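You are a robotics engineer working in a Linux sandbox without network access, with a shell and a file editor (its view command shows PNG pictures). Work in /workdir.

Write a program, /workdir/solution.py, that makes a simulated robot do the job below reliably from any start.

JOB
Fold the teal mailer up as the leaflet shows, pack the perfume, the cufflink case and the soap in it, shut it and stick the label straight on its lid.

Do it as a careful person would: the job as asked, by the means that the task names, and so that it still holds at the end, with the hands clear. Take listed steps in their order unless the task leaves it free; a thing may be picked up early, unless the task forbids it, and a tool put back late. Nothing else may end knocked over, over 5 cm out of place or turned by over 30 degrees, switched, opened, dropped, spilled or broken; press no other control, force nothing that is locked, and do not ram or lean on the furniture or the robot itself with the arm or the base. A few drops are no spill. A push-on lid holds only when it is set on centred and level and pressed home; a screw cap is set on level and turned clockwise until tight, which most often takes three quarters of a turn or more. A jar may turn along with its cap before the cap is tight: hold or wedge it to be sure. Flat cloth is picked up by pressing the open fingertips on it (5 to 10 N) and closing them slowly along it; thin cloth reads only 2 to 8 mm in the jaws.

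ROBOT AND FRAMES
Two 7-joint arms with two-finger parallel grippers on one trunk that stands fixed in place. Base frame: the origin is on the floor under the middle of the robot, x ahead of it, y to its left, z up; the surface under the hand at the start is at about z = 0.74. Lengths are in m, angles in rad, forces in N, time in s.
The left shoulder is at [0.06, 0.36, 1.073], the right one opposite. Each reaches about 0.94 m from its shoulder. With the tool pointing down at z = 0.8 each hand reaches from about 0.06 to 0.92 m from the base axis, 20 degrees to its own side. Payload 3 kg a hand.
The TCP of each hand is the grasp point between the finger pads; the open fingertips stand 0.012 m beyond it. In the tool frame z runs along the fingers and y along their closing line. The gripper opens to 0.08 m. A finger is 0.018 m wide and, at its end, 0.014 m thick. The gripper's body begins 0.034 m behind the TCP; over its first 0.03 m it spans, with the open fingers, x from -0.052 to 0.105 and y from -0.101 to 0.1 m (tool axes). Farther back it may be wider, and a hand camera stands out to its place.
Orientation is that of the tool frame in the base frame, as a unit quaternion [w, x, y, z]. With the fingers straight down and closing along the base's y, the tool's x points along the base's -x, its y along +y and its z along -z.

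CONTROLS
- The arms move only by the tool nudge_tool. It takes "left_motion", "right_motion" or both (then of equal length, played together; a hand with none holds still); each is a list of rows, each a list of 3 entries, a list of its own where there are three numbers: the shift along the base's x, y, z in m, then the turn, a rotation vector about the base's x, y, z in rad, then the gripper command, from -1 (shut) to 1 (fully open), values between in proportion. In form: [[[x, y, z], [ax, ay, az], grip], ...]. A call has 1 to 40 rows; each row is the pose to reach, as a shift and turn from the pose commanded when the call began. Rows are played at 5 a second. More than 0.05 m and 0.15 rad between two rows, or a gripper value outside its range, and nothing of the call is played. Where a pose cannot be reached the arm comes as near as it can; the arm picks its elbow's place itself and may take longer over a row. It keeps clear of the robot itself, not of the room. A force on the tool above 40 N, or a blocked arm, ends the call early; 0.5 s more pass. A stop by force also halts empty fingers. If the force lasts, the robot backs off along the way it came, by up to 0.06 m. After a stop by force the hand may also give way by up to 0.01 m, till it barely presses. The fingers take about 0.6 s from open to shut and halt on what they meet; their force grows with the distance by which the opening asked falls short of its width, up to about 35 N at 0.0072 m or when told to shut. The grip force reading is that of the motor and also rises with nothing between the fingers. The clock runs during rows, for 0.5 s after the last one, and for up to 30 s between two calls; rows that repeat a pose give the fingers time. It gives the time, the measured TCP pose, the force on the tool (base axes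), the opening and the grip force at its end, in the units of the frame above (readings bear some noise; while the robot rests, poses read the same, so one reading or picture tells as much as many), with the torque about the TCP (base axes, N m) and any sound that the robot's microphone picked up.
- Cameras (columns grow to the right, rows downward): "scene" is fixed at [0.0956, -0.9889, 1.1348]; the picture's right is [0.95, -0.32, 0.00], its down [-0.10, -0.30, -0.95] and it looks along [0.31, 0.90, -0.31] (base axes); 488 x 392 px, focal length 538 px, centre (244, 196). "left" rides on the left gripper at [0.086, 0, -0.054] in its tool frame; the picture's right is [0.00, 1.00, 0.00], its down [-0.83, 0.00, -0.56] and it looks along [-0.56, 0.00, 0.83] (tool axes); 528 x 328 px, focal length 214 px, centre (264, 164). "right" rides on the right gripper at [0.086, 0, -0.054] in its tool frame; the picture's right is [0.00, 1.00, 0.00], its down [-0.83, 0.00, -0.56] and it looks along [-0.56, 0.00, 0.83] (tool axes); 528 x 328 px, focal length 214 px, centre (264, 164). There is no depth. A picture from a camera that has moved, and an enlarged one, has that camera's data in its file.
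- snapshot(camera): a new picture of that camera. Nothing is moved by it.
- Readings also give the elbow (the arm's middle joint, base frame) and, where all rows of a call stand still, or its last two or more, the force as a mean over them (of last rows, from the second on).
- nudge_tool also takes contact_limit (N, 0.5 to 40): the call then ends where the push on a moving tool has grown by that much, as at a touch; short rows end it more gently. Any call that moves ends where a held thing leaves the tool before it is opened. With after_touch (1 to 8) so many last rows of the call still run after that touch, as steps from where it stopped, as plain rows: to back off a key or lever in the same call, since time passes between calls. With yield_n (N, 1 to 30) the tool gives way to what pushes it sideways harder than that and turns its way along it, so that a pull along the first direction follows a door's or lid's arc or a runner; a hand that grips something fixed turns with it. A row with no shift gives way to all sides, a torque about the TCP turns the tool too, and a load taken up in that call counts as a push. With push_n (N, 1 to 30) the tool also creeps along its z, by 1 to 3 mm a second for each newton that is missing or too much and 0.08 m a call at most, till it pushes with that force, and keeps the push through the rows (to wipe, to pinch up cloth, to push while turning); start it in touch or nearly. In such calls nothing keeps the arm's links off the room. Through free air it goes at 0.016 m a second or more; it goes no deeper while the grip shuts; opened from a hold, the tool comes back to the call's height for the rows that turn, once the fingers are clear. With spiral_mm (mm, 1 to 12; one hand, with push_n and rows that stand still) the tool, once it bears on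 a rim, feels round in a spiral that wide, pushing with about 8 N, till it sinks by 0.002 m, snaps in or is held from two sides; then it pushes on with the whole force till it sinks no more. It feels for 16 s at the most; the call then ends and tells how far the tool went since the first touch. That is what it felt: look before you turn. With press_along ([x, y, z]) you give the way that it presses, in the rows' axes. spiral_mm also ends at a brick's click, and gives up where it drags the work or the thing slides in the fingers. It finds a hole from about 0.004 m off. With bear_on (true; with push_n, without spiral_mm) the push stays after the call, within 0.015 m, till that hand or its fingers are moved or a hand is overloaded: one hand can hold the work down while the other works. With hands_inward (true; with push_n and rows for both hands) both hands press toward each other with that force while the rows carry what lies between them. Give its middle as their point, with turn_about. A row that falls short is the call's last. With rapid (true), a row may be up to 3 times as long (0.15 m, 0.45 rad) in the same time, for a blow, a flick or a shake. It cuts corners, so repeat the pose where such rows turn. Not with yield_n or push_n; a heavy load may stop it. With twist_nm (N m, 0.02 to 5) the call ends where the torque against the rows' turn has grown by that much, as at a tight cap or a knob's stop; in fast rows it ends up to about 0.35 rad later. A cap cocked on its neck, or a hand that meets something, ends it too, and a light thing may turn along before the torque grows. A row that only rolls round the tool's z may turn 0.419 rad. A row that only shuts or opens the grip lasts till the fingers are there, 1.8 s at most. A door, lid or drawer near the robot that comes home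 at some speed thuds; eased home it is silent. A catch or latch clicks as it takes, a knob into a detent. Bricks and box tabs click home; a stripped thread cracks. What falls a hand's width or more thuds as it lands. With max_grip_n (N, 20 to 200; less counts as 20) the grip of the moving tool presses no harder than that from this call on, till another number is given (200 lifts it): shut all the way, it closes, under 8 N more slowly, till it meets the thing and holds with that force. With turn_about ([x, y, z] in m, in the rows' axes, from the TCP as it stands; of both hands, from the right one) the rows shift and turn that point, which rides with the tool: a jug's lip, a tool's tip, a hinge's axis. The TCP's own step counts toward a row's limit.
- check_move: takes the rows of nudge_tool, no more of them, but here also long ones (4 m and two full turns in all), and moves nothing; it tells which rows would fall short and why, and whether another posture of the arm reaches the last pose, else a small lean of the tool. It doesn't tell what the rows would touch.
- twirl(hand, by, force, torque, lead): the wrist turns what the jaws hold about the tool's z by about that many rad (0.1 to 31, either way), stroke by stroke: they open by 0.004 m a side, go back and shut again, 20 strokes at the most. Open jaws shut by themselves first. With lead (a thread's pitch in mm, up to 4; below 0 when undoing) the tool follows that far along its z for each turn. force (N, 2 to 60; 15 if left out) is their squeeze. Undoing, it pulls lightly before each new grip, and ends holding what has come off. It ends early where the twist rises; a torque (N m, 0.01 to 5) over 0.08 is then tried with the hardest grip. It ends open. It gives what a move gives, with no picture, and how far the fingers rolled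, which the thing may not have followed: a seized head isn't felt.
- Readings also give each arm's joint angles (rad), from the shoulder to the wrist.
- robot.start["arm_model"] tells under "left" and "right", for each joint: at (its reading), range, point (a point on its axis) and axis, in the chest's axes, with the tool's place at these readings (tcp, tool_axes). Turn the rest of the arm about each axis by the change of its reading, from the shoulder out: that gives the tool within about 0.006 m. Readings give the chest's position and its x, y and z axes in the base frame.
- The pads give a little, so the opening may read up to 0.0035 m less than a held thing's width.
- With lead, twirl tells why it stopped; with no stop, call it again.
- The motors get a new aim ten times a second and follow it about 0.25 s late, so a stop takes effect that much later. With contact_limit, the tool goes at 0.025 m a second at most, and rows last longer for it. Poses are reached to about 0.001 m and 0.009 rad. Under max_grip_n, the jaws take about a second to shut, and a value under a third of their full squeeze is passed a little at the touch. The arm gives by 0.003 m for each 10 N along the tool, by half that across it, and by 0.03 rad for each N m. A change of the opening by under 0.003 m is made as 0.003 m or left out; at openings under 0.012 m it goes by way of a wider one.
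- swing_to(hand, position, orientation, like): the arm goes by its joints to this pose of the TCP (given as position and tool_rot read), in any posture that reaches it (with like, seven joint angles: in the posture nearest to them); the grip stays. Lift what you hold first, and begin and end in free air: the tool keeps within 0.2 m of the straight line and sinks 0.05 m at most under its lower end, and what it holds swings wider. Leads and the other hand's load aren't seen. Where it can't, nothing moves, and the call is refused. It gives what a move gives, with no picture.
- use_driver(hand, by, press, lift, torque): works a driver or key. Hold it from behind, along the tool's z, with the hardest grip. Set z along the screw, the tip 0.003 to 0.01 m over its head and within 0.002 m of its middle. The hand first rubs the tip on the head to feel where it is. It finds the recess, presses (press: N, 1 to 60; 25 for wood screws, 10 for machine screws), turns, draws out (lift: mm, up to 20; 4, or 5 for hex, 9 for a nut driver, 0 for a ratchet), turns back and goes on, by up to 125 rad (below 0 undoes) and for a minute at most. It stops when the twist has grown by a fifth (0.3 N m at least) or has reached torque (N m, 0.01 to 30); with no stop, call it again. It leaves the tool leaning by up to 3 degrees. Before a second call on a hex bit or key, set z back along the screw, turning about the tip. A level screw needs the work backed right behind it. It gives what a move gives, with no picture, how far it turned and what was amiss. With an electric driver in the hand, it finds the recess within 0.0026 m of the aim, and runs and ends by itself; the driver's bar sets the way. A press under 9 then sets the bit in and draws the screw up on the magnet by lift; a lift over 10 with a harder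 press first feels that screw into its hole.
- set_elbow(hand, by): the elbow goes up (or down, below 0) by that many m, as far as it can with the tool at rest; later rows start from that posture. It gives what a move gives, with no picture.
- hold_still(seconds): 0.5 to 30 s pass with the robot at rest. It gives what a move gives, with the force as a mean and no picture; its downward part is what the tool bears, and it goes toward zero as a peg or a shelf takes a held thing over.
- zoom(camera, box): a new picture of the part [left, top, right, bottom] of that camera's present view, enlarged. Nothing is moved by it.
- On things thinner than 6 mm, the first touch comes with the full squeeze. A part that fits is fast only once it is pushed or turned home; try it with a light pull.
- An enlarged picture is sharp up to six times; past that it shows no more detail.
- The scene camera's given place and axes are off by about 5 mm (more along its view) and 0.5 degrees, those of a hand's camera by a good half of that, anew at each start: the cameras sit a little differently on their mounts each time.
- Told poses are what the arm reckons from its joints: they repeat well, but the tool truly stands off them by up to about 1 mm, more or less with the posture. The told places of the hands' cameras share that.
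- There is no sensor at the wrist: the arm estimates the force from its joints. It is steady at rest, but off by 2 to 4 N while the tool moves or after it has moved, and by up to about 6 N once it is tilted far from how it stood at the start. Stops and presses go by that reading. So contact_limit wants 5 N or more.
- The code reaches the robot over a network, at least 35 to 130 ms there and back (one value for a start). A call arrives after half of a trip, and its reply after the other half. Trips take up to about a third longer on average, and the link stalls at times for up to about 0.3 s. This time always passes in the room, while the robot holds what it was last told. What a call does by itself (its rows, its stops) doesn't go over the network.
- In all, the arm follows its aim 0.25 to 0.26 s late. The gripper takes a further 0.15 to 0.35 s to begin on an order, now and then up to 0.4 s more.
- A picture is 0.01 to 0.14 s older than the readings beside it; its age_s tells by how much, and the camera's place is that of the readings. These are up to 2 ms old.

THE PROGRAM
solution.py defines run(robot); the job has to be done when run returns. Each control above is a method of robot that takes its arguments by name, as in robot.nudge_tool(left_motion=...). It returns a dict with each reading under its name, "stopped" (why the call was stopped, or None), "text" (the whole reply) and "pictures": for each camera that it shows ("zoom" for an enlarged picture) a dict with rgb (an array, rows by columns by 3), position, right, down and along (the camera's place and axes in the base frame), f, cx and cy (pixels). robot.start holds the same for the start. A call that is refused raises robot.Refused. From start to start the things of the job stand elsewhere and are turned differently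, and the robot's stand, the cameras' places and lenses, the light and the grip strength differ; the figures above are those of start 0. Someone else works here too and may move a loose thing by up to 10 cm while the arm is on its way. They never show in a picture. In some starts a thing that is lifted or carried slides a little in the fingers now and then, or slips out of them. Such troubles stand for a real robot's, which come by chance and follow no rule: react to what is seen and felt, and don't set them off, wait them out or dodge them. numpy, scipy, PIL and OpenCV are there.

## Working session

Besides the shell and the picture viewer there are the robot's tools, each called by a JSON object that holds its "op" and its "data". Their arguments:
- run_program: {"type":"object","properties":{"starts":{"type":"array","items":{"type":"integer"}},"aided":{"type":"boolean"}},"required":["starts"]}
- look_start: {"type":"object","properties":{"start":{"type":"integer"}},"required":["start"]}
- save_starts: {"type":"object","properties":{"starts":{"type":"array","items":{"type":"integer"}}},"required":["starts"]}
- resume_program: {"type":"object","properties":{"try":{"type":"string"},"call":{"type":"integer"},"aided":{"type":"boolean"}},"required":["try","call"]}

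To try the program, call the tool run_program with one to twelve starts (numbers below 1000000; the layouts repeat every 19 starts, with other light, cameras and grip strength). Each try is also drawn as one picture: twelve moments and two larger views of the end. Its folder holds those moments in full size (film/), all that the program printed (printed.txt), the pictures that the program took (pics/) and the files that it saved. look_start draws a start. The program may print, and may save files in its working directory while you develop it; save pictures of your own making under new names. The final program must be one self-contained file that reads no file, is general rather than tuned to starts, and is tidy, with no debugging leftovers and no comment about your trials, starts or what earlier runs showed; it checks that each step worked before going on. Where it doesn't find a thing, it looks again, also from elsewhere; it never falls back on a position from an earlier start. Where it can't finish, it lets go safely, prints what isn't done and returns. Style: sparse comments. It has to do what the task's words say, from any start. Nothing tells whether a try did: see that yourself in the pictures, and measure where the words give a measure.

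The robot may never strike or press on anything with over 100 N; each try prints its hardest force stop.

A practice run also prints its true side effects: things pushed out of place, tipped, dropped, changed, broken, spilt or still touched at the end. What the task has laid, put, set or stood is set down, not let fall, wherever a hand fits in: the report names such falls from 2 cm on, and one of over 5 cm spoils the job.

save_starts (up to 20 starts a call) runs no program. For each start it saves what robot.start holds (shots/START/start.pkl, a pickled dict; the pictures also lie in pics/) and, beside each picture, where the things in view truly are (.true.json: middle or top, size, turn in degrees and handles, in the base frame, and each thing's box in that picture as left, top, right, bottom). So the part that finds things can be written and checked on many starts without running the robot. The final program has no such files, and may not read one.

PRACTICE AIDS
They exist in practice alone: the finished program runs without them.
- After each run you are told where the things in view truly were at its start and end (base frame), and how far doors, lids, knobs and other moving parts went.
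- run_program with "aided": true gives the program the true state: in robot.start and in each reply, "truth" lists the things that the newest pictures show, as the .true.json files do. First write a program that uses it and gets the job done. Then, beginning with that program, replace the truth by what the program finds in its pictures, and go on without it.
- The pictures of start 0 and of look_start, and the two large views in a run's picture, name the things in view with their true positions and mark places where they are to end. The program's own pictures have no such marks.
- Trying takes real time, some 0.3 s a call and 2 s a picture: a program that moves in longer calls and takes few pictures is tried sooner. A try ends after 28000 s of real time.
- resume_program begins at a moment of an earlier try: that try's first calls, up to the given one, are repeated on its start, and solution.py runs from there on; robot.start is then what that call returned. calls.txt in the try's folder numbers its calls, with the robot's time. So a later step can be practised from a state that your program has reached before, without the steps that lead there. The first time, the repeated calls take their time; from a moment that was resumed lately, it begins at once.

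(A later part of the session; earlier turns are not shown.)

```bash
cd /workdir && cat src/e_steps.py
```

```text
def roles(F):
    """The hand that works at the frame's +x, and the one that holds."""
    return HANDS[::-F.side]


def ready(F, hand):
    """Clear of the mailer, with all of it in the camera's view."""
    return F.facing(SIDE[hand]).pose((170, -40, 200), down(-25, 5, -25), 80)


def landing(q, depth):
    return [q.up(z) for z in (28, 12, 4, 1.5, 0, -3, -6) if z > -depth] + [q.up(-depth)]


def shove(arms, a, b, spread):
    """Both hands press on the blank and slide it; the line between them goes from a to b (x, y, yaw)."""
    arms.go({h: shove_pose(h, a, spread).up(70) for h in HANDS})
    arms.unwind("right", 0.12)
    arms.move({h: landing(shove_pose(h, a, spread), 2) for h in HANDS})
    sunk = {h: arms.measured(h).p[2] - shove_pose(h, a, spread).p[2] - 2 for h in HANDS}
    n = int((np.hypot(*(b - a)[:2]) + spread * np.radians(abs(b - a)[2])) / 8) + 3
    way = np.cumsum([0] + [min(4, i + 1, 2 * (n - i)) for i in range(n)])
    arms.move({h: [shove_pose(h, a + (b - a) * t, spread).up(sunk[h]) for t in way / way[-1]] for h in HANDS})
    arms.move({h: [arms.aim[h].up(6), arms.aim[h].up(80)] for h in HANDS})


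def shove_pose(hand, line, spread):
    F = Frame(place(line, SIDE[hand]).world((spread, 0, 0)), -90, SIDE[hand])
    return F.pose((0, 0, 2.5), down(0, 12, 90), 0, (0, -13.5, 0))


def feel_edge(arms, hand, at, edge):
    """Sets a finger on the table outside a flap and slides it up to the edge; gives that and the table's height."""
    arms.move({hand: landing(at(edge + 9, 0), 1.5)})
    floor = arms.measured(hand).p[2] - at(0, 0).p[2] + 0.5
    arms.move({hand: [at(edge + d, floor) for d in (9, 9, 4.5, 1, -1, -2.5, -4)]})
    return reached(arms, hand, at), floor


def reached(arms, hand, at):
    return (arms.measured(hand).p - at(0, 0).p) @ (at(1, 0).p - at(0, 0).p)


def pry(at, hinge, edge, floor, top, easing=0.02):
    """The finger's flat side bears on the flap's edge and carries it up by friction."""
    radius = lambda a: edge - hinge - 3.6 + easing * a
    return [at(hinge + radius(a) * cosd(a), floor + radius(a) * sind(a))
            for a in (0, 3, 8, 15, 24, 34, 46, 58, 70, 80, 90, 96) if a <= top]


def behind_wall(F, rows):
    return [F.pose((x, 59 + r * cosd(a) + 14 * sind(a), r * sind(a) - 14 * cosd(a)), down(180 + toward, lean, toward))
            for a, r, x, lean, toward in rows]


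# Wall angle, distance from its crease, x, lean and the lean's azimuth.
BACK_SWING = ((45, 108, 83, 78, 0), (60, 100, 83, 78, 3), (75, 90, 82, 75, 14), (90, 78, 80, 70, 28), (105, 67, 76, 63, 40),
              (120, 56, 70, 50, 45), (132, 52, 64, 40, 45), (143, 50, 62, 35, 45), (151, 50, 60, 31, 45), (158, 50, 58, 28, 45))


def lift_back(arms, F):
    """Pries up a wing of the lid, gets under it and gives the back wall its first fold."""
    work, hold = roles(F)
    at = lambda x, z: F.pose((x, 190, z), down(-90), 0, (0, 13.6, 0))
    weight = F.pose((-70, -30, CARD), down(-90), 80)
    wedge = [F.pose(p, down(cam, lean)) for *p, cam, lean in (
        (150, 190, 35, -100, 5), (150, 180, 10, 180, 42), (126, 175, 7, 180, 42), (112, 205, 10, 180, 48),
        (98, 170, 14, 180, 54), (90, 205, 17, 180, 58), (84, 180, 21, 180, 61))]
    swing = behind_wall(F, ((21, 120, 83, 67, 0), (30, 115, 83, 74, 0)) + BACK_SWING[:5])
    arms.go({work: at(140, 70), hold: weight.up(60)})
    arms.prepare(work, [at(140, 0)] + wedge + swing)
    arms.move({hold: landing(weight, 8)})
    arms.move({work: pry(at, 80, *feel_edge(arms, work, at, 131.3), 58) + wedge[:2]})
    arms.move({work: wedge[2:]}, 10)
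    arms.move({work: swing}, 15)
    arms.move({work: swing[-2:1:-1] + behind_wall(F, [(35, 110, 160, 60, 0)])}, 25)
    arms.move({work: arms.aim[work].shifted(F.R @ (15, 0, 90)), hold: [weight, weight.up(40)]})


def fold_front(arms, F):
    """Pries the front wall up twice, gets under it and folds it well past upright."""
    work, hold = roles(F)
    at = lambda r, z, x=22, lean=0: F.pose((x, -r, z), down(0, lean), 0, (0, -13.6, 0))
    over = lambda a: at(crease + 47 * cosd(a), 47 * sind(a) + 2, 72, 25)
    weight, crease = F.pose((-92, 31, CARD), down(110), 80), 59
    arms.go({work: at(128, 70), hold: [weight.shifted(F.R @ (-40, -60, 170)), weight.up(50)]})
    arms.unwind(hold, 0.12)
    arms.prepare(work, [at(128, 0), over(90), over(154), ready(F, work)])
    arms.move({hold: landing(weight, 8)})
    edge, floor = feel_edge(arms, work, at, 119.5)
    arms.move({work: pry(at, 59, edge + 0.2, floor, 34, -0.11)})
    arms.move({work: [at(120, 22), at(126, 10), at(126, 3)] + [at(edge + d, floor) for d in (5, 0, -1.5, -3, -4.5)]})
    crease = reached(arms, work, at) - 58.5
    arms.move({work: [at(crease + 59 * cosd(a) - inward, 59 * sind(a) - 8)
                      for a, inward in ((12, 4), (18, 4), (26, 4), (36, 3), (48, 2), (58, 0))]})
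    arms.move({work: [at(112, 36), at(124, 22, 45), at(124, 12, 72), at(121, 8, 72)]})
    arms.move({work: [at(crease + 59 * cosd(a), 59 * sind(a) - 11, 72, max(0, a - 40) / 2) for a in (22, 35, 48, 62, 76, 90)]
               + [over(a) for a in (104, 118, 130, 140, 148)] + [over(154)] * 28}, 12)
    arms.move({work: [over(a) for a in (140, 120, 100, 85, 75)] + [over(75).up(60)]}, 20)
    arms.move({hold: [weight, weight.up(50), weight.shifted(F.R @ (-40, -60, 170))]})


def fold_back(arms, F):
    """Folds the back wall well past upright, so that it stays up."""
    work, hold = roles(F)
    weight = F.pose((-203, 0, CARD), down(180), 76)
    swing = behind_wall(F, ((35, 110, 170, 66, 0), (33, 110, 95, 74, 0)) + BACK_SWING)
    arms.go({hold: weight.up(60), work: F.pose((230, 60, 130), down(180, 40))})
    arms.prepare(work, swing)
    arms.move({hold: landing(weight, 8), work: swing[0]})
    arms.move({work: swing[1:] + swing[-1:] * 25}, 15)
    arms.move({work: swing[-2:4:-1] + behind_wall(F, ((72, 80, 110, 68, 20), (70, 90, 190, 60, 10)))}, 25)
    arms.move({hold: [weight, weight.up(80)], work: F.pose((230, 40, 150), down(180, 40))})


def wall_grip(F):
    return F.pose((-52, -59, 42), down(180, 36, 180))


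def pinch_wall(arms, F, to):
    """Takes the front wall between the fingers, tows the mailer to another frame and holds it down there."""
    hold, grip = roles(F)[1], wall_grip(F)
    arms.go({hold: grip.jaws(36).up(70)})
    arms.unwind(hold, 0.2 if hold == "right" else 0.7)
    arms.move({hold: [grip.jaws(36).up(z) for z in (35, 18, 0, 0)] + [grip] * 5})
    arms.move({hold: [wall_grip(to).up(z) for z in (0, 0, -1.5, -3)], roles(F)[0]: ready(to, roles(F)[0])}, 18)


def free_wall(arms, F):
    hold = roles(F)[1]
    grip = arms.aim[hold].up(3)
    arms.move({hold: [grip, grip.jaws(36), grip.jaws(36).shifted(F.R @ (-20, -5, 40)), grip.jaws(36).shifted(F.R @ (-30, -5, 75))]})


# Ear angle, distance from its crease, the camera's azimuth, lean and the lean's azimuth.
EAR_SWING = {1: ((-48, 44, 0, 40, 0), (-24, 43, 0, 42, 0), (0, 42, 0, 43, 0), (20, 42, 0, 44, 0), (40, 42, 0, 45, 0),
                 (58, 42, -6, 45, -5), (74, 42, -22, 42, -15), (88, 42, -40, 34, -25), (102, 43, -58, 24, -35),
                 (116, 44, -72, 18, -45), (128, 46, -84, 15, -55), (139, 48, -90, 15, -65)),
             -1: ((-50, 44, -100, 0, 0), (-25, 42, -100, 4, -70), (0, 40, -100, 10, -70), (20, 40, -100, 12, -60),
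                  (40, 40, -100, 12, -45), (58, 40, -96, 12, -30), (74, 39, -90, 12, -15), (88, 39, -82, 12, 0),
                  (102, 39, -72, 12, 10), (116, 41, -62, 12, 20), (128, 43, -54, 12, 30), (139, 45, -48, 12, 40))}


def fold_ears(arms, F):
    """One corner of the shut fingers swings the back ear in, then the front ear."""
    work = roles(F)[0]
    for end, aside in ((1, 25), (-1, 10)):
        corner = lambda a, r: (87.5, 59 * end, 0) + rot("x", -3 * end) @ (
            r * cosd(a) + 1.5 * sind(a), end * (1.5 * cosd(a) - r * sind(a)), 33)
        swing = [F.pose(corner(a, r), down(*attitude), 0, (-8, 13.6, 0)) for a, r, *attitude in EAR_SWING[end]]
        arms.go({work: swing[0].shifted(F.R @ (28, 0, 80))})
        arms.prepare(work, swing)
        arms.move({work: [swing[0].shifted(F.R @ (aside - 12, 0, 30)), swing[0]]})
        arms.move({work: swing[1:] + swing[-1:] * 8}, 12)
        arms.move({work: swing[-2:4:-1] + [swing[5].shifted(F.R @ d) for d in ((aside, 0, 0), (2 * aside, 0, 55))]}, 20)


def inner_point(a, b, r, off=1.5):
    """A point of the inner wall, with the outer wall raised by a and the inner one by b."""
    top = a + max(0.14 * (b - a), 0.75 * (b - a) - 55)
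    return (90.7 + 61.3 * cosd(a) + 6.5 * cosd(top) + r * cosd(b) + off * sind(b), -2,
            1.5 + 61.3 * sind(a) + 6.5 * sind(top) + r * sind(b) - off * cosd(b))


def curl_side(arms, F):
    """Pries the inner wall up, pinches it and folds the outer wall by it."""
    work = roles(F)[0]
    at = lambda x, z: F.pose((x, -2, z), down(-90), 0, (0, 13.6, 0))
    grip = lambda a, b, r, w: F.pose(inner_point(a, b, r, 0), down(-90, 90 - b), w)
    lift = ([grip(0, 56, 85, 48), grip(0, 56, 60, 48), grip(0, 58, 40, 48)]
            + [grip(a, 58 + 0.46 * a, 40, 0) for a in (0, 8, 20, 32, 44, 56, 68, 80, 84)]
            + [grip(84, 97, 40, 40), grip(70, 90, 76, 60)])
    arms.go({work: at(226, 70)})
    arms.prepare(work, [at(226, 0)] + lift)
    arms.move({work: pry(at, 155, *feel_edge(arms, work, at, 217.5), 96) + [at(170, 64), at(200, 70)]})
    arms.move({work: lift}, 15)


def lock_side(arms, F, back_is_loose):
    """Stands the outer wall up, rolls the inner wall over the ears and presses its tabs home."""
    work, hold = roles(F)
    outer = lambda a, lean, w=80: F.pose((90.7 + 53 * cosd(a) + 1.5 * sind(a), -2, 1.5 + 53 * sind(a) - 1.5 * cosd(a)),
                                         down(-90, lean), w, (0, -w / 2, 0))
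    prop = lambda a, r=205: F.pose((-55, 60.5 + r * cosd(a), r * sind(a)), down(180, 36, 180), 0, (0, -13.6, 0))
    astride = lambda z, w, lean=0: F.pose((87.5, -2, z + 9), down(-90, lean, 180), w, (0, 0, -9))
    rise = [outer(18, 42), outer(36, 44), outer(54, 48), outer(72, 52), outer(88, 58), outer(88, 58, 66), outer(88, 57, 52),
            outer(88, 55, 40)]
    roll = []
    for b, r, lean in ((150, 13, 50), (172, 16, 37), (190, 20, 26), (210, 25, 14), (228, 30, 5), (243, 35, 0), (255, 40, 0),
                       (262, 42, 0)):
        w = (92.6 - inner_point(90, b, r)[0]) / cosd(lean)
        roll.append(F.pose(inner_point(90, b, r), down(-90, lean), w, (0, w / 2, 0)))
    arms.go({work: rise[0].shifted(F.R @ (70, 0, 80))})
    arms.prepare(work, rise + roll)
    arms.move({work: rise[0].shifted(F.R @ (35, 0, 30))})
    arms.move({work: rise}, 12)
    arms.move({work: roll[:2]}, 8)
    free_wall(arms, F)
    above = F.pose((-85, -60, 260), down(180, 36, 180))
    if back_is_loose:
        arms.move({hold: [above, prop(66, 295), prop(52)]})
        arms.move({hold: [prop(a) for a in (65, 75, 85, 92)]}, 15)
    arms.move({work: roll[2:] + [astride(22, 13)]}, 6)
    arms.move({work: [astride(20, 13), astride(18, 13)] + [astride(18, 8.7)] * 3 + [astride(16, 8.7)]})
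    arms.sounds = ""
    for z, lean in ((15, 2), (14, 4), (12, 5), (10, 5)):
        if arms.sounds.count("click") < 2:
            arms.move({work: [astride(z, 8.7, lean)] * 2})
    arms.move({work: astride(19, 8.7, 2)})
    arms.move({work: [astride(19, 24, 2), astride(22, 30)] + [F.pose((62, -2, z), down(-90), 80) for z in (24, 40, 100)]}, 15)
    if back_is_loose:
        arms.move({hold: [prop(80), prop(80, 275), above], work: ready(F, work)})


def fold_wing(arms, F):
    """One hand holds the lid by its tuck; the other folds a wing in and squeezes its crease."""
    work, hold = roles(F)
    grip = F.pose((18, 60, 208), down(180, 32, 180))
    at = lambda x, y, w=0: F.pose((x, y, 122), down(180, 85), w, (0, -w / 2, 0))
    swing = [at(124, 86)] + [at(79.5 + r * cosd(a) + 1.5 * sind(a), 60 - r * sind(a) + 1.5 * cosd(a) + 13.5 * (a < 100), w)
                             for a, r, w in ((0, 43, 0), (20, 44, 0), (40, 45, 0), (60, 46, 20), (78, 47, 40), (92, 47, 44),
                                             (108, 35, 44), (124, 36, 36), (140, 37, 27), (152, 37, 20), (160, 37, 15))]
    arms.go({hold: [F.pose((-150, 0, 270), down(180, 30, 180), 50), grip.jaws(50).up(60)], work: at(200, 40).up(40)})
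    arms.prepare(work, swing)
    arms.move({hold: [grip.jaws(50)] + [grip] * 4 + [grip.up(-2)], work: [at(164, 86)] * 5 + swing[:1]})
    arms.move({work: swing[1:8]}, 10)
    arms.move({work: swing[8:] + swing[-1:] * 15}, 6)
    arms.move({work: [at(44, 36, 40), at(60, 26, 50), at(130, 26, 50)]}, 20)
    arms.move({hold: [grip, grip.jaws(50), grip.jaws(50).up(60), F.pose((-150, 0, 270), down(180, 30, 180), 50)],
               work: [arms.aim[work]] * 2 + [at(200, 20, 50).up(40)]})


def shut_lid(arms, F):
    """Folds the tuck no further than it must, so that it wedges; one hand steers it in while the other backs the box."""
    work, hold = roles(F)
    roll = lambda a, w, x=60, dz=0: F.pose((x, 60 - 38 * sind(a), 177 + 38 * cosd(a) + dz), rot("x", a) @ down(180, 90), w)
    backing = lambda *p: F.pose(p, down(180, 68), 0, (0, -13.6, 0))
    on_lid = lambda a: F.pose((10, 59 - 108 * sind(a), 62.5 + 108 * cosd(a) + 1.5 * sind(a)), down(180))

    def on_tuck(a, tuck, lean):
        b = a + tuck
        return F.pose((10, 59 - 114.5 * sind(a) - 35 * sind(b) + 1.5 * cosd(b), 62.5 + 114.5 * cosd(a) + 35 * cosd(b) + 1.5 * sind(b)),
                      down(180, lean, -90), 0, (0, 13.5, 0))

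    fold = [roll(0, 50), roll(0, 0)] + [roll(a, 0, dz=-3) for a in range(0, 89, 11)]
    arms.go({hold: on_tuck(0, 88, 0).shifted(F.R @ (-70, 0, 90)), work: [roll(0, 50, 170), roll(0, 50, 125)]})
    arms.prepare(work, fold)
    arms.move({work: fold})
    arms.move({hold: [on_tuck(0, 88, 0).up(z) for z in (30, 8, 0)], work: roll(88, 0)})
    arms.move({work: [roll(88, 12, 60, 4), roll(88, 12, 110, 6), roll(60, 12, 150, 6),
                      backing(140, 70, 130), backing(110, 78, 70), backing(72, 78, 50)]})
    arms.move({work: backing(72, 63, 50)}, 6)
    arms.move({hold: [on_tuck(*row) for row in ((0, 90, 0), (12, 90, 3), (25, 90, 6), (38, 92, 9), (50, 96, 12))]}, 10)
    arms.move({hold: [on_tuck(a, tuck, 15) for a, tuck in ((56, 104), (60, 108), (64, 108), (70, 106))]}, 5)
    arms.move({hold: [arms.aim[hold].shifted(F.R @ d) for d in ((0, -14, 4), (0, -20, 60))] + [on_lid(55).shifted(F.R @ (0, -15, 5))]})
    arms.move({hold: [on_lid(a) for a in (66, 75, 84, 88, 89.5, 91)] + [on_lid(92)] * 20}, 5)
    arms.move({hold: arms.aim[hold].up(90), work: [backing(72, 78, 50), backing(150, 78, 120)]}, 15)


def label_grip(L, x, z, w=0, lean=73):
    """The label's free end between the fingers, which come from its right."""
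    return L.pose((x, -35, z), down(-90, lean), w)


def take_label(arms, L):
    arms.go({"right": label_grip(L, 60, 190, 34)})
    arms.prepare("right", [label_grip(L, 16, 89)])
    arms.move({"right": [label_grip(L, 50, 110, 34), label_grip(L, 47, 95, 34), label_grip(L, 45, 89, 34)]})
    arms.move({"right": [label_grip(L, 16, 89, w) for w in (34, 28, 22, 16, 12, 0, 0)]}, 8)
    arms.move({"right": label_grip(L, 16, 140)}, 6)
    arms.move({"right": label_grip(L, 16, 170)}, 15)


def lay_label(arms, D):
    """The right hand lays the label on the lid and lets go once the left one pins it."""
    pin = lambda x, z: D.pose((x, 25, 64 + z), down(180, 28, 180), 0, (8, 0, 0))
    arms.go({"right": label_grip(D, 16, 165, 0, 65), "left": pin(-110, 90)})
    arms.move({"right": label_grip(D, 16, 100, 0, 65)}, 20)
    arms.move({"right": label_grip(D, 16, 84, 0, 65)}, 5)
    arms.move({"left": [pin(-18, z) for z in (40, 12, 5, 1, -1, -3, -3)]})
    arms.move({"right": [label_grip(D, x, z, 13, 65) for x, z in ((16, 84), (16, 84), (45, 86), (120, 150))]}, 12)
    arms.move({"left": pin(-18, 40)}, 12)


def press_label(arms, D):
    on = lambda x, y: D.pose((x, y, 64), down(180))
    arms.go({"left": on(-18, 0).up(40)})
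    arms.move({"left": [on(x, y).up(z) for x in (-18, 0, 18) for y in (0, 27, -27) for z in (12, 4, 1, -1.5, -3.5, -3.5, 8)]})
    arms.move({"left": arms.aim["left"].up(60)})
```

```bash
cd /workdir && cat src/g_job.py
```

```text
class Good(Block):
    """One of the things to pack, with its place in the mailer and how far off its middle it is gripped."""

    def __init__(self, name, tint, size, berth, offset=0):
        super().__init__(name, tint, size)
        self.berth, self.offset, self.cams = berth, offset, range(0, 360, 90 if size[0] < 60 else 180)

    def width(self, cam):
        return self.size[1 - round(cam / 90) % 2]

    def grip(self, state, cam, tips=None):
        z = self.size[2] - 12 if tips is None else tips
        return place(state).pose((0, 0, z), down(cam, 0.6 * self.offset, cam), self.width(cam) + 18, (-self.offset, 0, 0))


class Job:
    def __init__(self, robot):
        self.robot, self.arms, self.cameras = robot, Arms(robot), {h: Camera() for h in HANDS}
        self.mailer, self.label = Mailer(), Block("label", "white", (56, 84, 0), 75)
        self.goods = [Good("perfume", "pink", (80, 30, 22), (-36, 2, 90)),
                      Good("cufflink case", "black", (50, 40, 20), (23, 19, 0), 10),
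                      Good("soap", "yellow", (52, 36, 18), (23, -23, 0))]
        self.room, self.stages, self.pinching = None, {}, None

    # Seeing

    def picture(self, hand):
        hulls = [P for h in HANDS for P in hand_hulls(self.arms.measured(h))[4 * (h == hand):]]
        return Picture(self.robot.snapshot(camera=hand)["pictures"][hand], self.cameras[hand], hulls)

    def views(self, poses):
        """Takes the hands to their poses, keeping their height until they are nearly there, and their pictures."""
        poses = {h: self.arms.uncramped(h, q) for h, q in poses.items()}
        self.arms.go({h: [q.up(max(0, min(self.arms.aim[h].p[2], TABLE + 210) - q.p[2])), q] for h, q in poses.items()})
        for hand in poses:
            self.arms.unwind(hand)
        return [self.picture(h) for h in poses]

    def lookout(self, hand, ahead=460, aside=240, cam=-90, lean=10):
        return place((0, 0, -90), SIDE[hand]).pose((aside, ahead, 340), down(cam, lean, 90), 80)

    def find(self, block, pictures, allowed=True):
        view = overhead(pictures, block.tint, block.foot + 0.6 * block.size[2])
        state, match = search(view, ringed([rectangle(*block.size[:2])], 12), range(-180, 0, 6), allowed)
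        if match < 0.3:
            return False
        state, share = fit(block, state, pictures)
        if share > 0.45:
            block.state = state
        return share > 0.45

    def survey(self):
        outline = ringed([p[3] for p in self.mailer.panels.values()], 25)
        for ahead, aside in ((460, 240), (380, 290), (520, 200), (440, 260)):
            for camera in self.cameras.values():
                camera.mount = np.zeros(6)
            wide = self.views({h: self.lookout(h, ahead, aside) for h in HANDS})
            across = self.views({h: self.lookout(h, ahead + 20, aside, 0, 0) for h in HANDS})
            self.mailer.state[:3], match = search(overhead(across, "teal", CARD), outline, range(-180, 180, 4))
            if match < 0.4:
                continue
            near = self.views({h: ready(self.stand(), h) for h in HANDS})
            if calibrate(self.mailer, wide + across + near) < 0.65:
                continue
            *lines, match = table_lines(wide + across)
            if match > 0.25 and self.find(self.label, wide[1:], grid(0)[..., 0] < lines[0] + 480):
                self.room = Room(*lines, self.label)
                if all([self.find(good, wide[:1], self.room.inside(grid(0)) > 10) for good in self.goods]):
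                    return
        raise Trouble("the mailer, the goods and the label were not all found")

    def stand(self):
        """Where the mailer's frame would be if the blank were turned about its middle to face the robot."""
        return Frame(self.mailer.frame().world((0, 50, 0)) - (50, 0, 0), -90)

    def look(self, **expected):
        """Measures the mailer with the free hands' cameras; expected gives the panels that have just been folded."""
        m, free = self.mailer, [h for h in HANDS if h != self.pinching]
        for name, angle in expected.items():
            m[name] = angle
        loose = [0, 1, 2] + [i for name, i in m.index.items() if name != "base" and "top" not in name]
        for higher in (0, 0, 90, 0):
            stand = self.stand()
            pictures = self.views({h: ready(stand, h).up(higher) for h in free})
            state = settle(m, m.state, pictures, [(name, range(0, 121, 15)) for name in expected])
            state, share = fit(m, state, pictures, loose if state[3:].any() else loose[:3], (6, 4, 2.5))
            score, area = overlap(m, state, pictures)
            if share > 0.4 and score > 0.7 * area:
                m.state = state
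                if not higher and np.linalg.norm(self.stand().o - stand.o) < 45:
                    return
        raise Trouble("the mailer cannot be made out")

    def sight(self, good):
        """Measures a good on the table from close above; looks round for it if it is not where it was."""
        allowed = self.room.inside(grid(0)) > 0
        for ahead, aside in ((460, 240), (380, 330), (520, 120), (420, 40), (460, 240)):
            was, cam = good.state, min((0, 90, 180, 270), key=lambda c: abs(wrap(good.state[2] + c - 170)))
            above = place(was).pose((10 * cosd(cam), 10 * sind(cam), 115), down(cam), 80)
            if not self.find(good, self.views({"left": above}), allowed):
                self.find(good, self.views({"left": self.lookout("left", ahead, aside)}), allowed)
            elif np.linalg.norm((good.state - was)[:2]) < 25:
                return
        raise Trouble(f"the {good.name} cannot be found")

    # Making room

    def plan(self):
        def body(angles):
            m = Mailer()
            m.state[2] = -90
            for name in m.panels:
                m[name] = angles.get(name, angles.get(name.split()[-1], 0))
            return m.rim(m.state)[0]

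        def side(s):
            return [(lambda arms, F: pinch_wall(arms, F, F), s), (fold_ears, s), (curl_side, s),
                    (lambda arms, F: lock_side(arms, F, s < 0), s)]

        walls, box = {"front": 90, "back": 90}, {"front": 90, "back": 90, "ear": 90, "outer": 90, "top": 90, "inner": 90}
        half = walls | {"left " + name: 90 for name in ("front ear", "back ear", "outer", "top", "inner")}
        finish = [(fold_wing, 1), (fold_wing, -1), (shut_lid, -1), (lambda arms, F: lay_label(arms, label_place(F)), 1)]
        near = self.mailer.state
        for name, steps, angles, margin, reach, ideal in (
                ("lift", [(lift_back, -1)], {}, 25, 475, (420, 0)),
                ("front", [(fold_front, -1)], {"back": 40}, 130, 640, (470, 0)),
                ("back", [(fold_back, -1)], {"back": 35, "front": 85}, 50, 535, (470, 0)),
                ("left", side(-1), walls | {"back": 62}, 70, 640, (520, 0)),
                ("right", side(1), half, 70, 640, (520, 20)),
                ("finish", finish, box, 70, 600, (500, 0))):
            self.stages[name] = Stage(self.room, steps, body(angles), margin, reach, ideal)
            near = self.stages[name].choose(near)

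    def needed(self):
        """Points that the mailer and the hands will sweep low over the table."""
        slide, state = Slide(self.room, self.mailer, self.stages["lift"].spot, []), self.mailer.state.copy()
        P = [s.cloud + (*s.spot[:2], 0) for s in self.stages.values()]
        P.append(place(self.stages["finish"].spot).world(np.mgrid[-200:200:14, -110:110:14, :1].reshape(3, -1).T))
        for _ in range(8):
            if not self.stages["lift"].suits(state):
                way = slide.stroke(state)[-1] - state[:3]
                for _ in range(5):
                    state[:3] += np.r_[way[:2], wrap(way[2])] / 5
                    P.append(self.mailer.rim(state)[0])
        P = underside(np.vstack(P))
        return P[P[:, 2] < TABLE + 45]

    def best_grip(self, good, state, cams):
        """The azimuth at which a good lying so is best gripped, and the room that the hand then has."""
        others = [g for g in self.goods if g is not good and not g.foot]
        rooms = [self.room.gap(filled(hand_hulls(good.grip(state, cam))), others).min() for cam in cams]
        return max(zip(cams, rooms), key=lambda c: min(c[1], 12) - 4 * (wrap(state[2] + c[0] - 165) / 100) ** 4)

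    def clear_space(self):
        """Sets aside the goods that lie where the mailer or the hands have to go."""
        needed, shoulder = self.needed(), self.arms.chain["left"].point[0, :2]

        def room_at(good, state):
            return box_gap(place(state).local(needed), 0, np.multiply(good.size, (0.5, 0.5, 1))).min()

        def in_way(good):
            cams = np.array((-90, 90)) - good.berth[2]
            return room_at(good, good.state) < 22 or self.best_grip(good, good.state, cams)[1] < 8

        def cost(good, state):
            others, rim = [g for g in self.goods if g is not good], good.rim(state)[0]
            fingers = np.vstack([P for cam in good.cams[:2] for P in hand_hulls(good.grip(state, cam))[4:]])
            return (crowding(room_at(good, state), 45) + 3 * crowding(self.room.inside(rim).min(), 30)
                    + 3 * crowding(self.room.gap(np.vstack([rim, fingers]), others).min(), 30)
                    + 0.2 * np.linalg.norm((state - good.state)[:2]) + crowding(np.linalg.norm(state[:2] - shoulder), 360) / 4)

        for good in sorted(self.goods, key=lambda g: -g.state[1]):
            if in_way(good):
                states = [np.array((x, y, good.berth[2] - 90)) for x in np.arange(self.room.front + 45, 730, 20)
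                          for y in np.arange(self.room.left - 42, 140, -20)]
                self.retry(f"the {good.name} is in the way", lambda: self.park(good, min(states, key=lambda s: cost(good, s))))

    def slide(self, name):
        stage, slide = self.stages[name], None
        for stroke in range(14):
            if stage.suits(self.mailer.state, 90 + 15 * stroke):
                return
            slide = slide or Slide(self.room, self.mailer, stage.spot, self.goods)
            *lines, self.mailer.state[:3] = slide.stroke(self.mailer.state)
            try:
                shove(self.arms, *lines)
            except Stopped:
                self.withdraw()
            self.look()
        raise Trouble("the blank does not slide into place")

    def pinch(self, side, name):
        """Has the holding hand take the front wall and tow the mailer to a stage's spot."""
        F, stage = self.mailer.frame(side), self.stages[name]
        if not stage.suits(self.mailer.state, 20):
            self.mailer.state[:3] = stage.spot
        pinch_wall(self.arms, F, self.mailer.frame(side))
        self.pinching = roles(F)[1]
        self.look(front=90)
        grip = wall_grip(self.mailer.frame(side))
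        if np.linalg.norm((grip.p - self.arms.aim[self.pinching].p)[:2]) > 12:
            raise Stopped("the front wall is not between the fingers")

    # Trying

    def withdraw(self):
        """Both hands let go and draw back."""
        self.pinching = None
        for hand in HANDS * 2:
            q = self.arms.aim[hand].jaws(min(80, self.arms.measured(hand).w + 24))
            if q.p[2] < TABLE + 190 or q.w < 80:
                back = q.shifted(-65 * q.R[:, 2])
                with suppress(Stopped):
                    self.arms.move({hand: [q, q, back, back.up(max(10, TABLE + 200 - back.p[2])).jaws(80)]}, 15)

    def retry(self, failure, attempt, tries=4):
        for _ in range(tries):
            try:
                if attempt():
                    return
            except Stopped:
                self.withdraw()
                self.look()
        raise Trouble(failure)

    def fold(self, step, side, stage, expected, least, held=False):
        """Plays a step until the pictures show its panels folded at least so far."""
        m = self.mailer

        def attempt():
            if held and not self.pinching:
                self.pinch(side, stage)
            elif not held:
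                self.bring(stage)
            try:
                step(self.arms, m.frame(side))
                if self.pinching and self.arms.aim[self.pinching].p[2] > TABLE + 80:
                    self.pinching = None
            except Stopped:
                self.withdraw()
            self.look(**expected)
            return all(m[name] >= least for name in expected)

        self.retry(f"the mailer's {' and '.join(expected)} would not fold", attempt)

    def bring(self, name):
        stage = self.stages[name]
        if self.mailer["front"] < 60:
            self.slide(name)
        elif not stage.suits(self.mailer.state) and self.mailer["lid"] < 20:
            self.pinch(-1, name)
            free_wall(self.arms, self.mailer.frame(-1))
            self.pinching = None
            self.look()

    # The job

    def fold_up(self):
        self.survey()
        self.plan()
        self.clear_space()
        self.look()
        self.fold(lift_back, -1, "lift", {"back": 43}, 33)
        self.fold(fold_front, -1, "front", {"front": 85}, 75)
        self.fold(fold_back, -1, "back", {"back": 78}, 62)
        for hand, side in SIDE.items():
            self.fold(fold_ears, side, hand, {hand + " back ear": 73, hand + " front ear": 73}, 50, held=True)
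            self.mailer[hand + " inner"] = 42
            self.fold(curl_side, side, hand, {hand + " outer": 36, hand + " inner": 42}, 20, held=True)
            self.fold(lambda arms, F: lock_side(arms, F, side < 0), side, hand,
                      {hand + " outer": 90, hand + " top": 85, hand + " inner": 95, "back": 90}, 75, held=True)

    def pick(self, good, cams):
        """Picks a good off the table, and gives the azimuth of the grip."""
        self.sight(good)
        cam = self.best_grip(good, good.state, cams)[0]
        grip = good.grip(good.state, cam)
        self.arms.go({"left": grip.up(42), "right": self.arms.uncramped("right", ready(self.stand(), "right").shifted((0, -80, 0)))})
        self.arms.move({"left": [grip.up(z) for z in (24, 17, 13, 10, 7, 4, 2, 0)]})
        self.arms.move({"left": grip.jaws(0)}, max_grip_n=25)
        self.check_grip(good, cam)
        return cam

    def check_grip(self, good, cam):
        if abs(self.arms.measured("left").w - good.width(cam) + 1) > 5:
            raise Stopped(f"the {good.name} is not between the fingers")

    def set_down(self, q, opening):
        self.arms.move({"left": [q.jaws(0).up(z) for z in (12, 6, 3, 1, 0)]}, 12, carrying=True)
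        self.arms.move({"left": [q.jaws(opening)] * 2 + [q.jaws(opening).up(z) for z in (8, 25, 50, 85)]}, max_grip_n=200)

    def park(self, good, state):
        cam = self.pick(good, good.cams)
        state[2] = wrap(state[2] + cam - 150, 180) + 150 - cam
        goal = good.grip(state, cam).up(0.5)
        self.arms.go({"left": [self.arms.aim["left"].up(28), goal.jaws(0).up(28)]}, step=25, carrying=True)
        self.check_grip(good, cam)
        self.set_down(goal, good.width(cam) + 12)
        good.state = state
        self.sight(good)
        return np.linalg.norm((good.state - state)[:2]) < 15

    def stow(self, good):
        self.bring("finish")
        cam = self.pick(good, np.array((-90, 90)) - good.berth[2])
        F, (x, y, yaw) = self.mailer.frame(), good.berth
        goal = good.grip(np.r_[F.world((x, y, 0))[:2], F.yaw + yaw], -90 - yaw, 21 + 0.15 * good.offset).jaws(0)
        beside = goal.shifted(F.R @ (-215 - x, -15, 0))
        self.arms.go({"left": [self.arms.aim["left"].up(28), beside.up(16), beside.up(62), goal.up(62)]}, step=25, carrying=True)
        self.check_grip(good, cam)
        self.set_down(goal, good.width(cam) + 5)
        self.arms.move({"left": beside.up(110).jaws(80)})
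        self.look()
        return True

    def pack(self):
        for good in self.goods:
            self.retry(f"the {good.name} could not be packed", lambda: self.stow(good))
            good.foot = CARD

    def shut(self):
        for hand in HANDS[::-1]:
            self.fold(fold_wing, SIDE[hand], "finish", {hand + " wing": 91}, 75)
        self.mailer["tuck"] = 90
        self.fold(shut_lid, -1, "finish", {"lid": 90}, 84)

    def stick(self):
        above = self.label.frame().pose((0, 0, 190), down(-90), 80)
        if not self.find(self.label, self.views({"right": above})):
            raise Trouble("the label cannot be found")
        take_label(self.arms, self.label.frame())
        lay_label(self.arms, label_place(self.mailer.frame()))
        press_label(self.arms, label_place(self.mailer.frame()))
        self.look()


def label_place(F):
    return Frame(F.world((30, 2, 0)), F.yaw)


def run(robot):
    job = Job(robot)
    parts = {"fold the mailer": job.fold_up, "pack it": job.pack, "shut it": job.shut, "label it": job.stick}
    for i, part in enumerate(parts.values()):
        try:
            part()
        except Trouble as trouble:
            job.withdraw()
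            print(f"Not done: {', '.join(list(parts)[i:])} ({trouble}).")
            return
```

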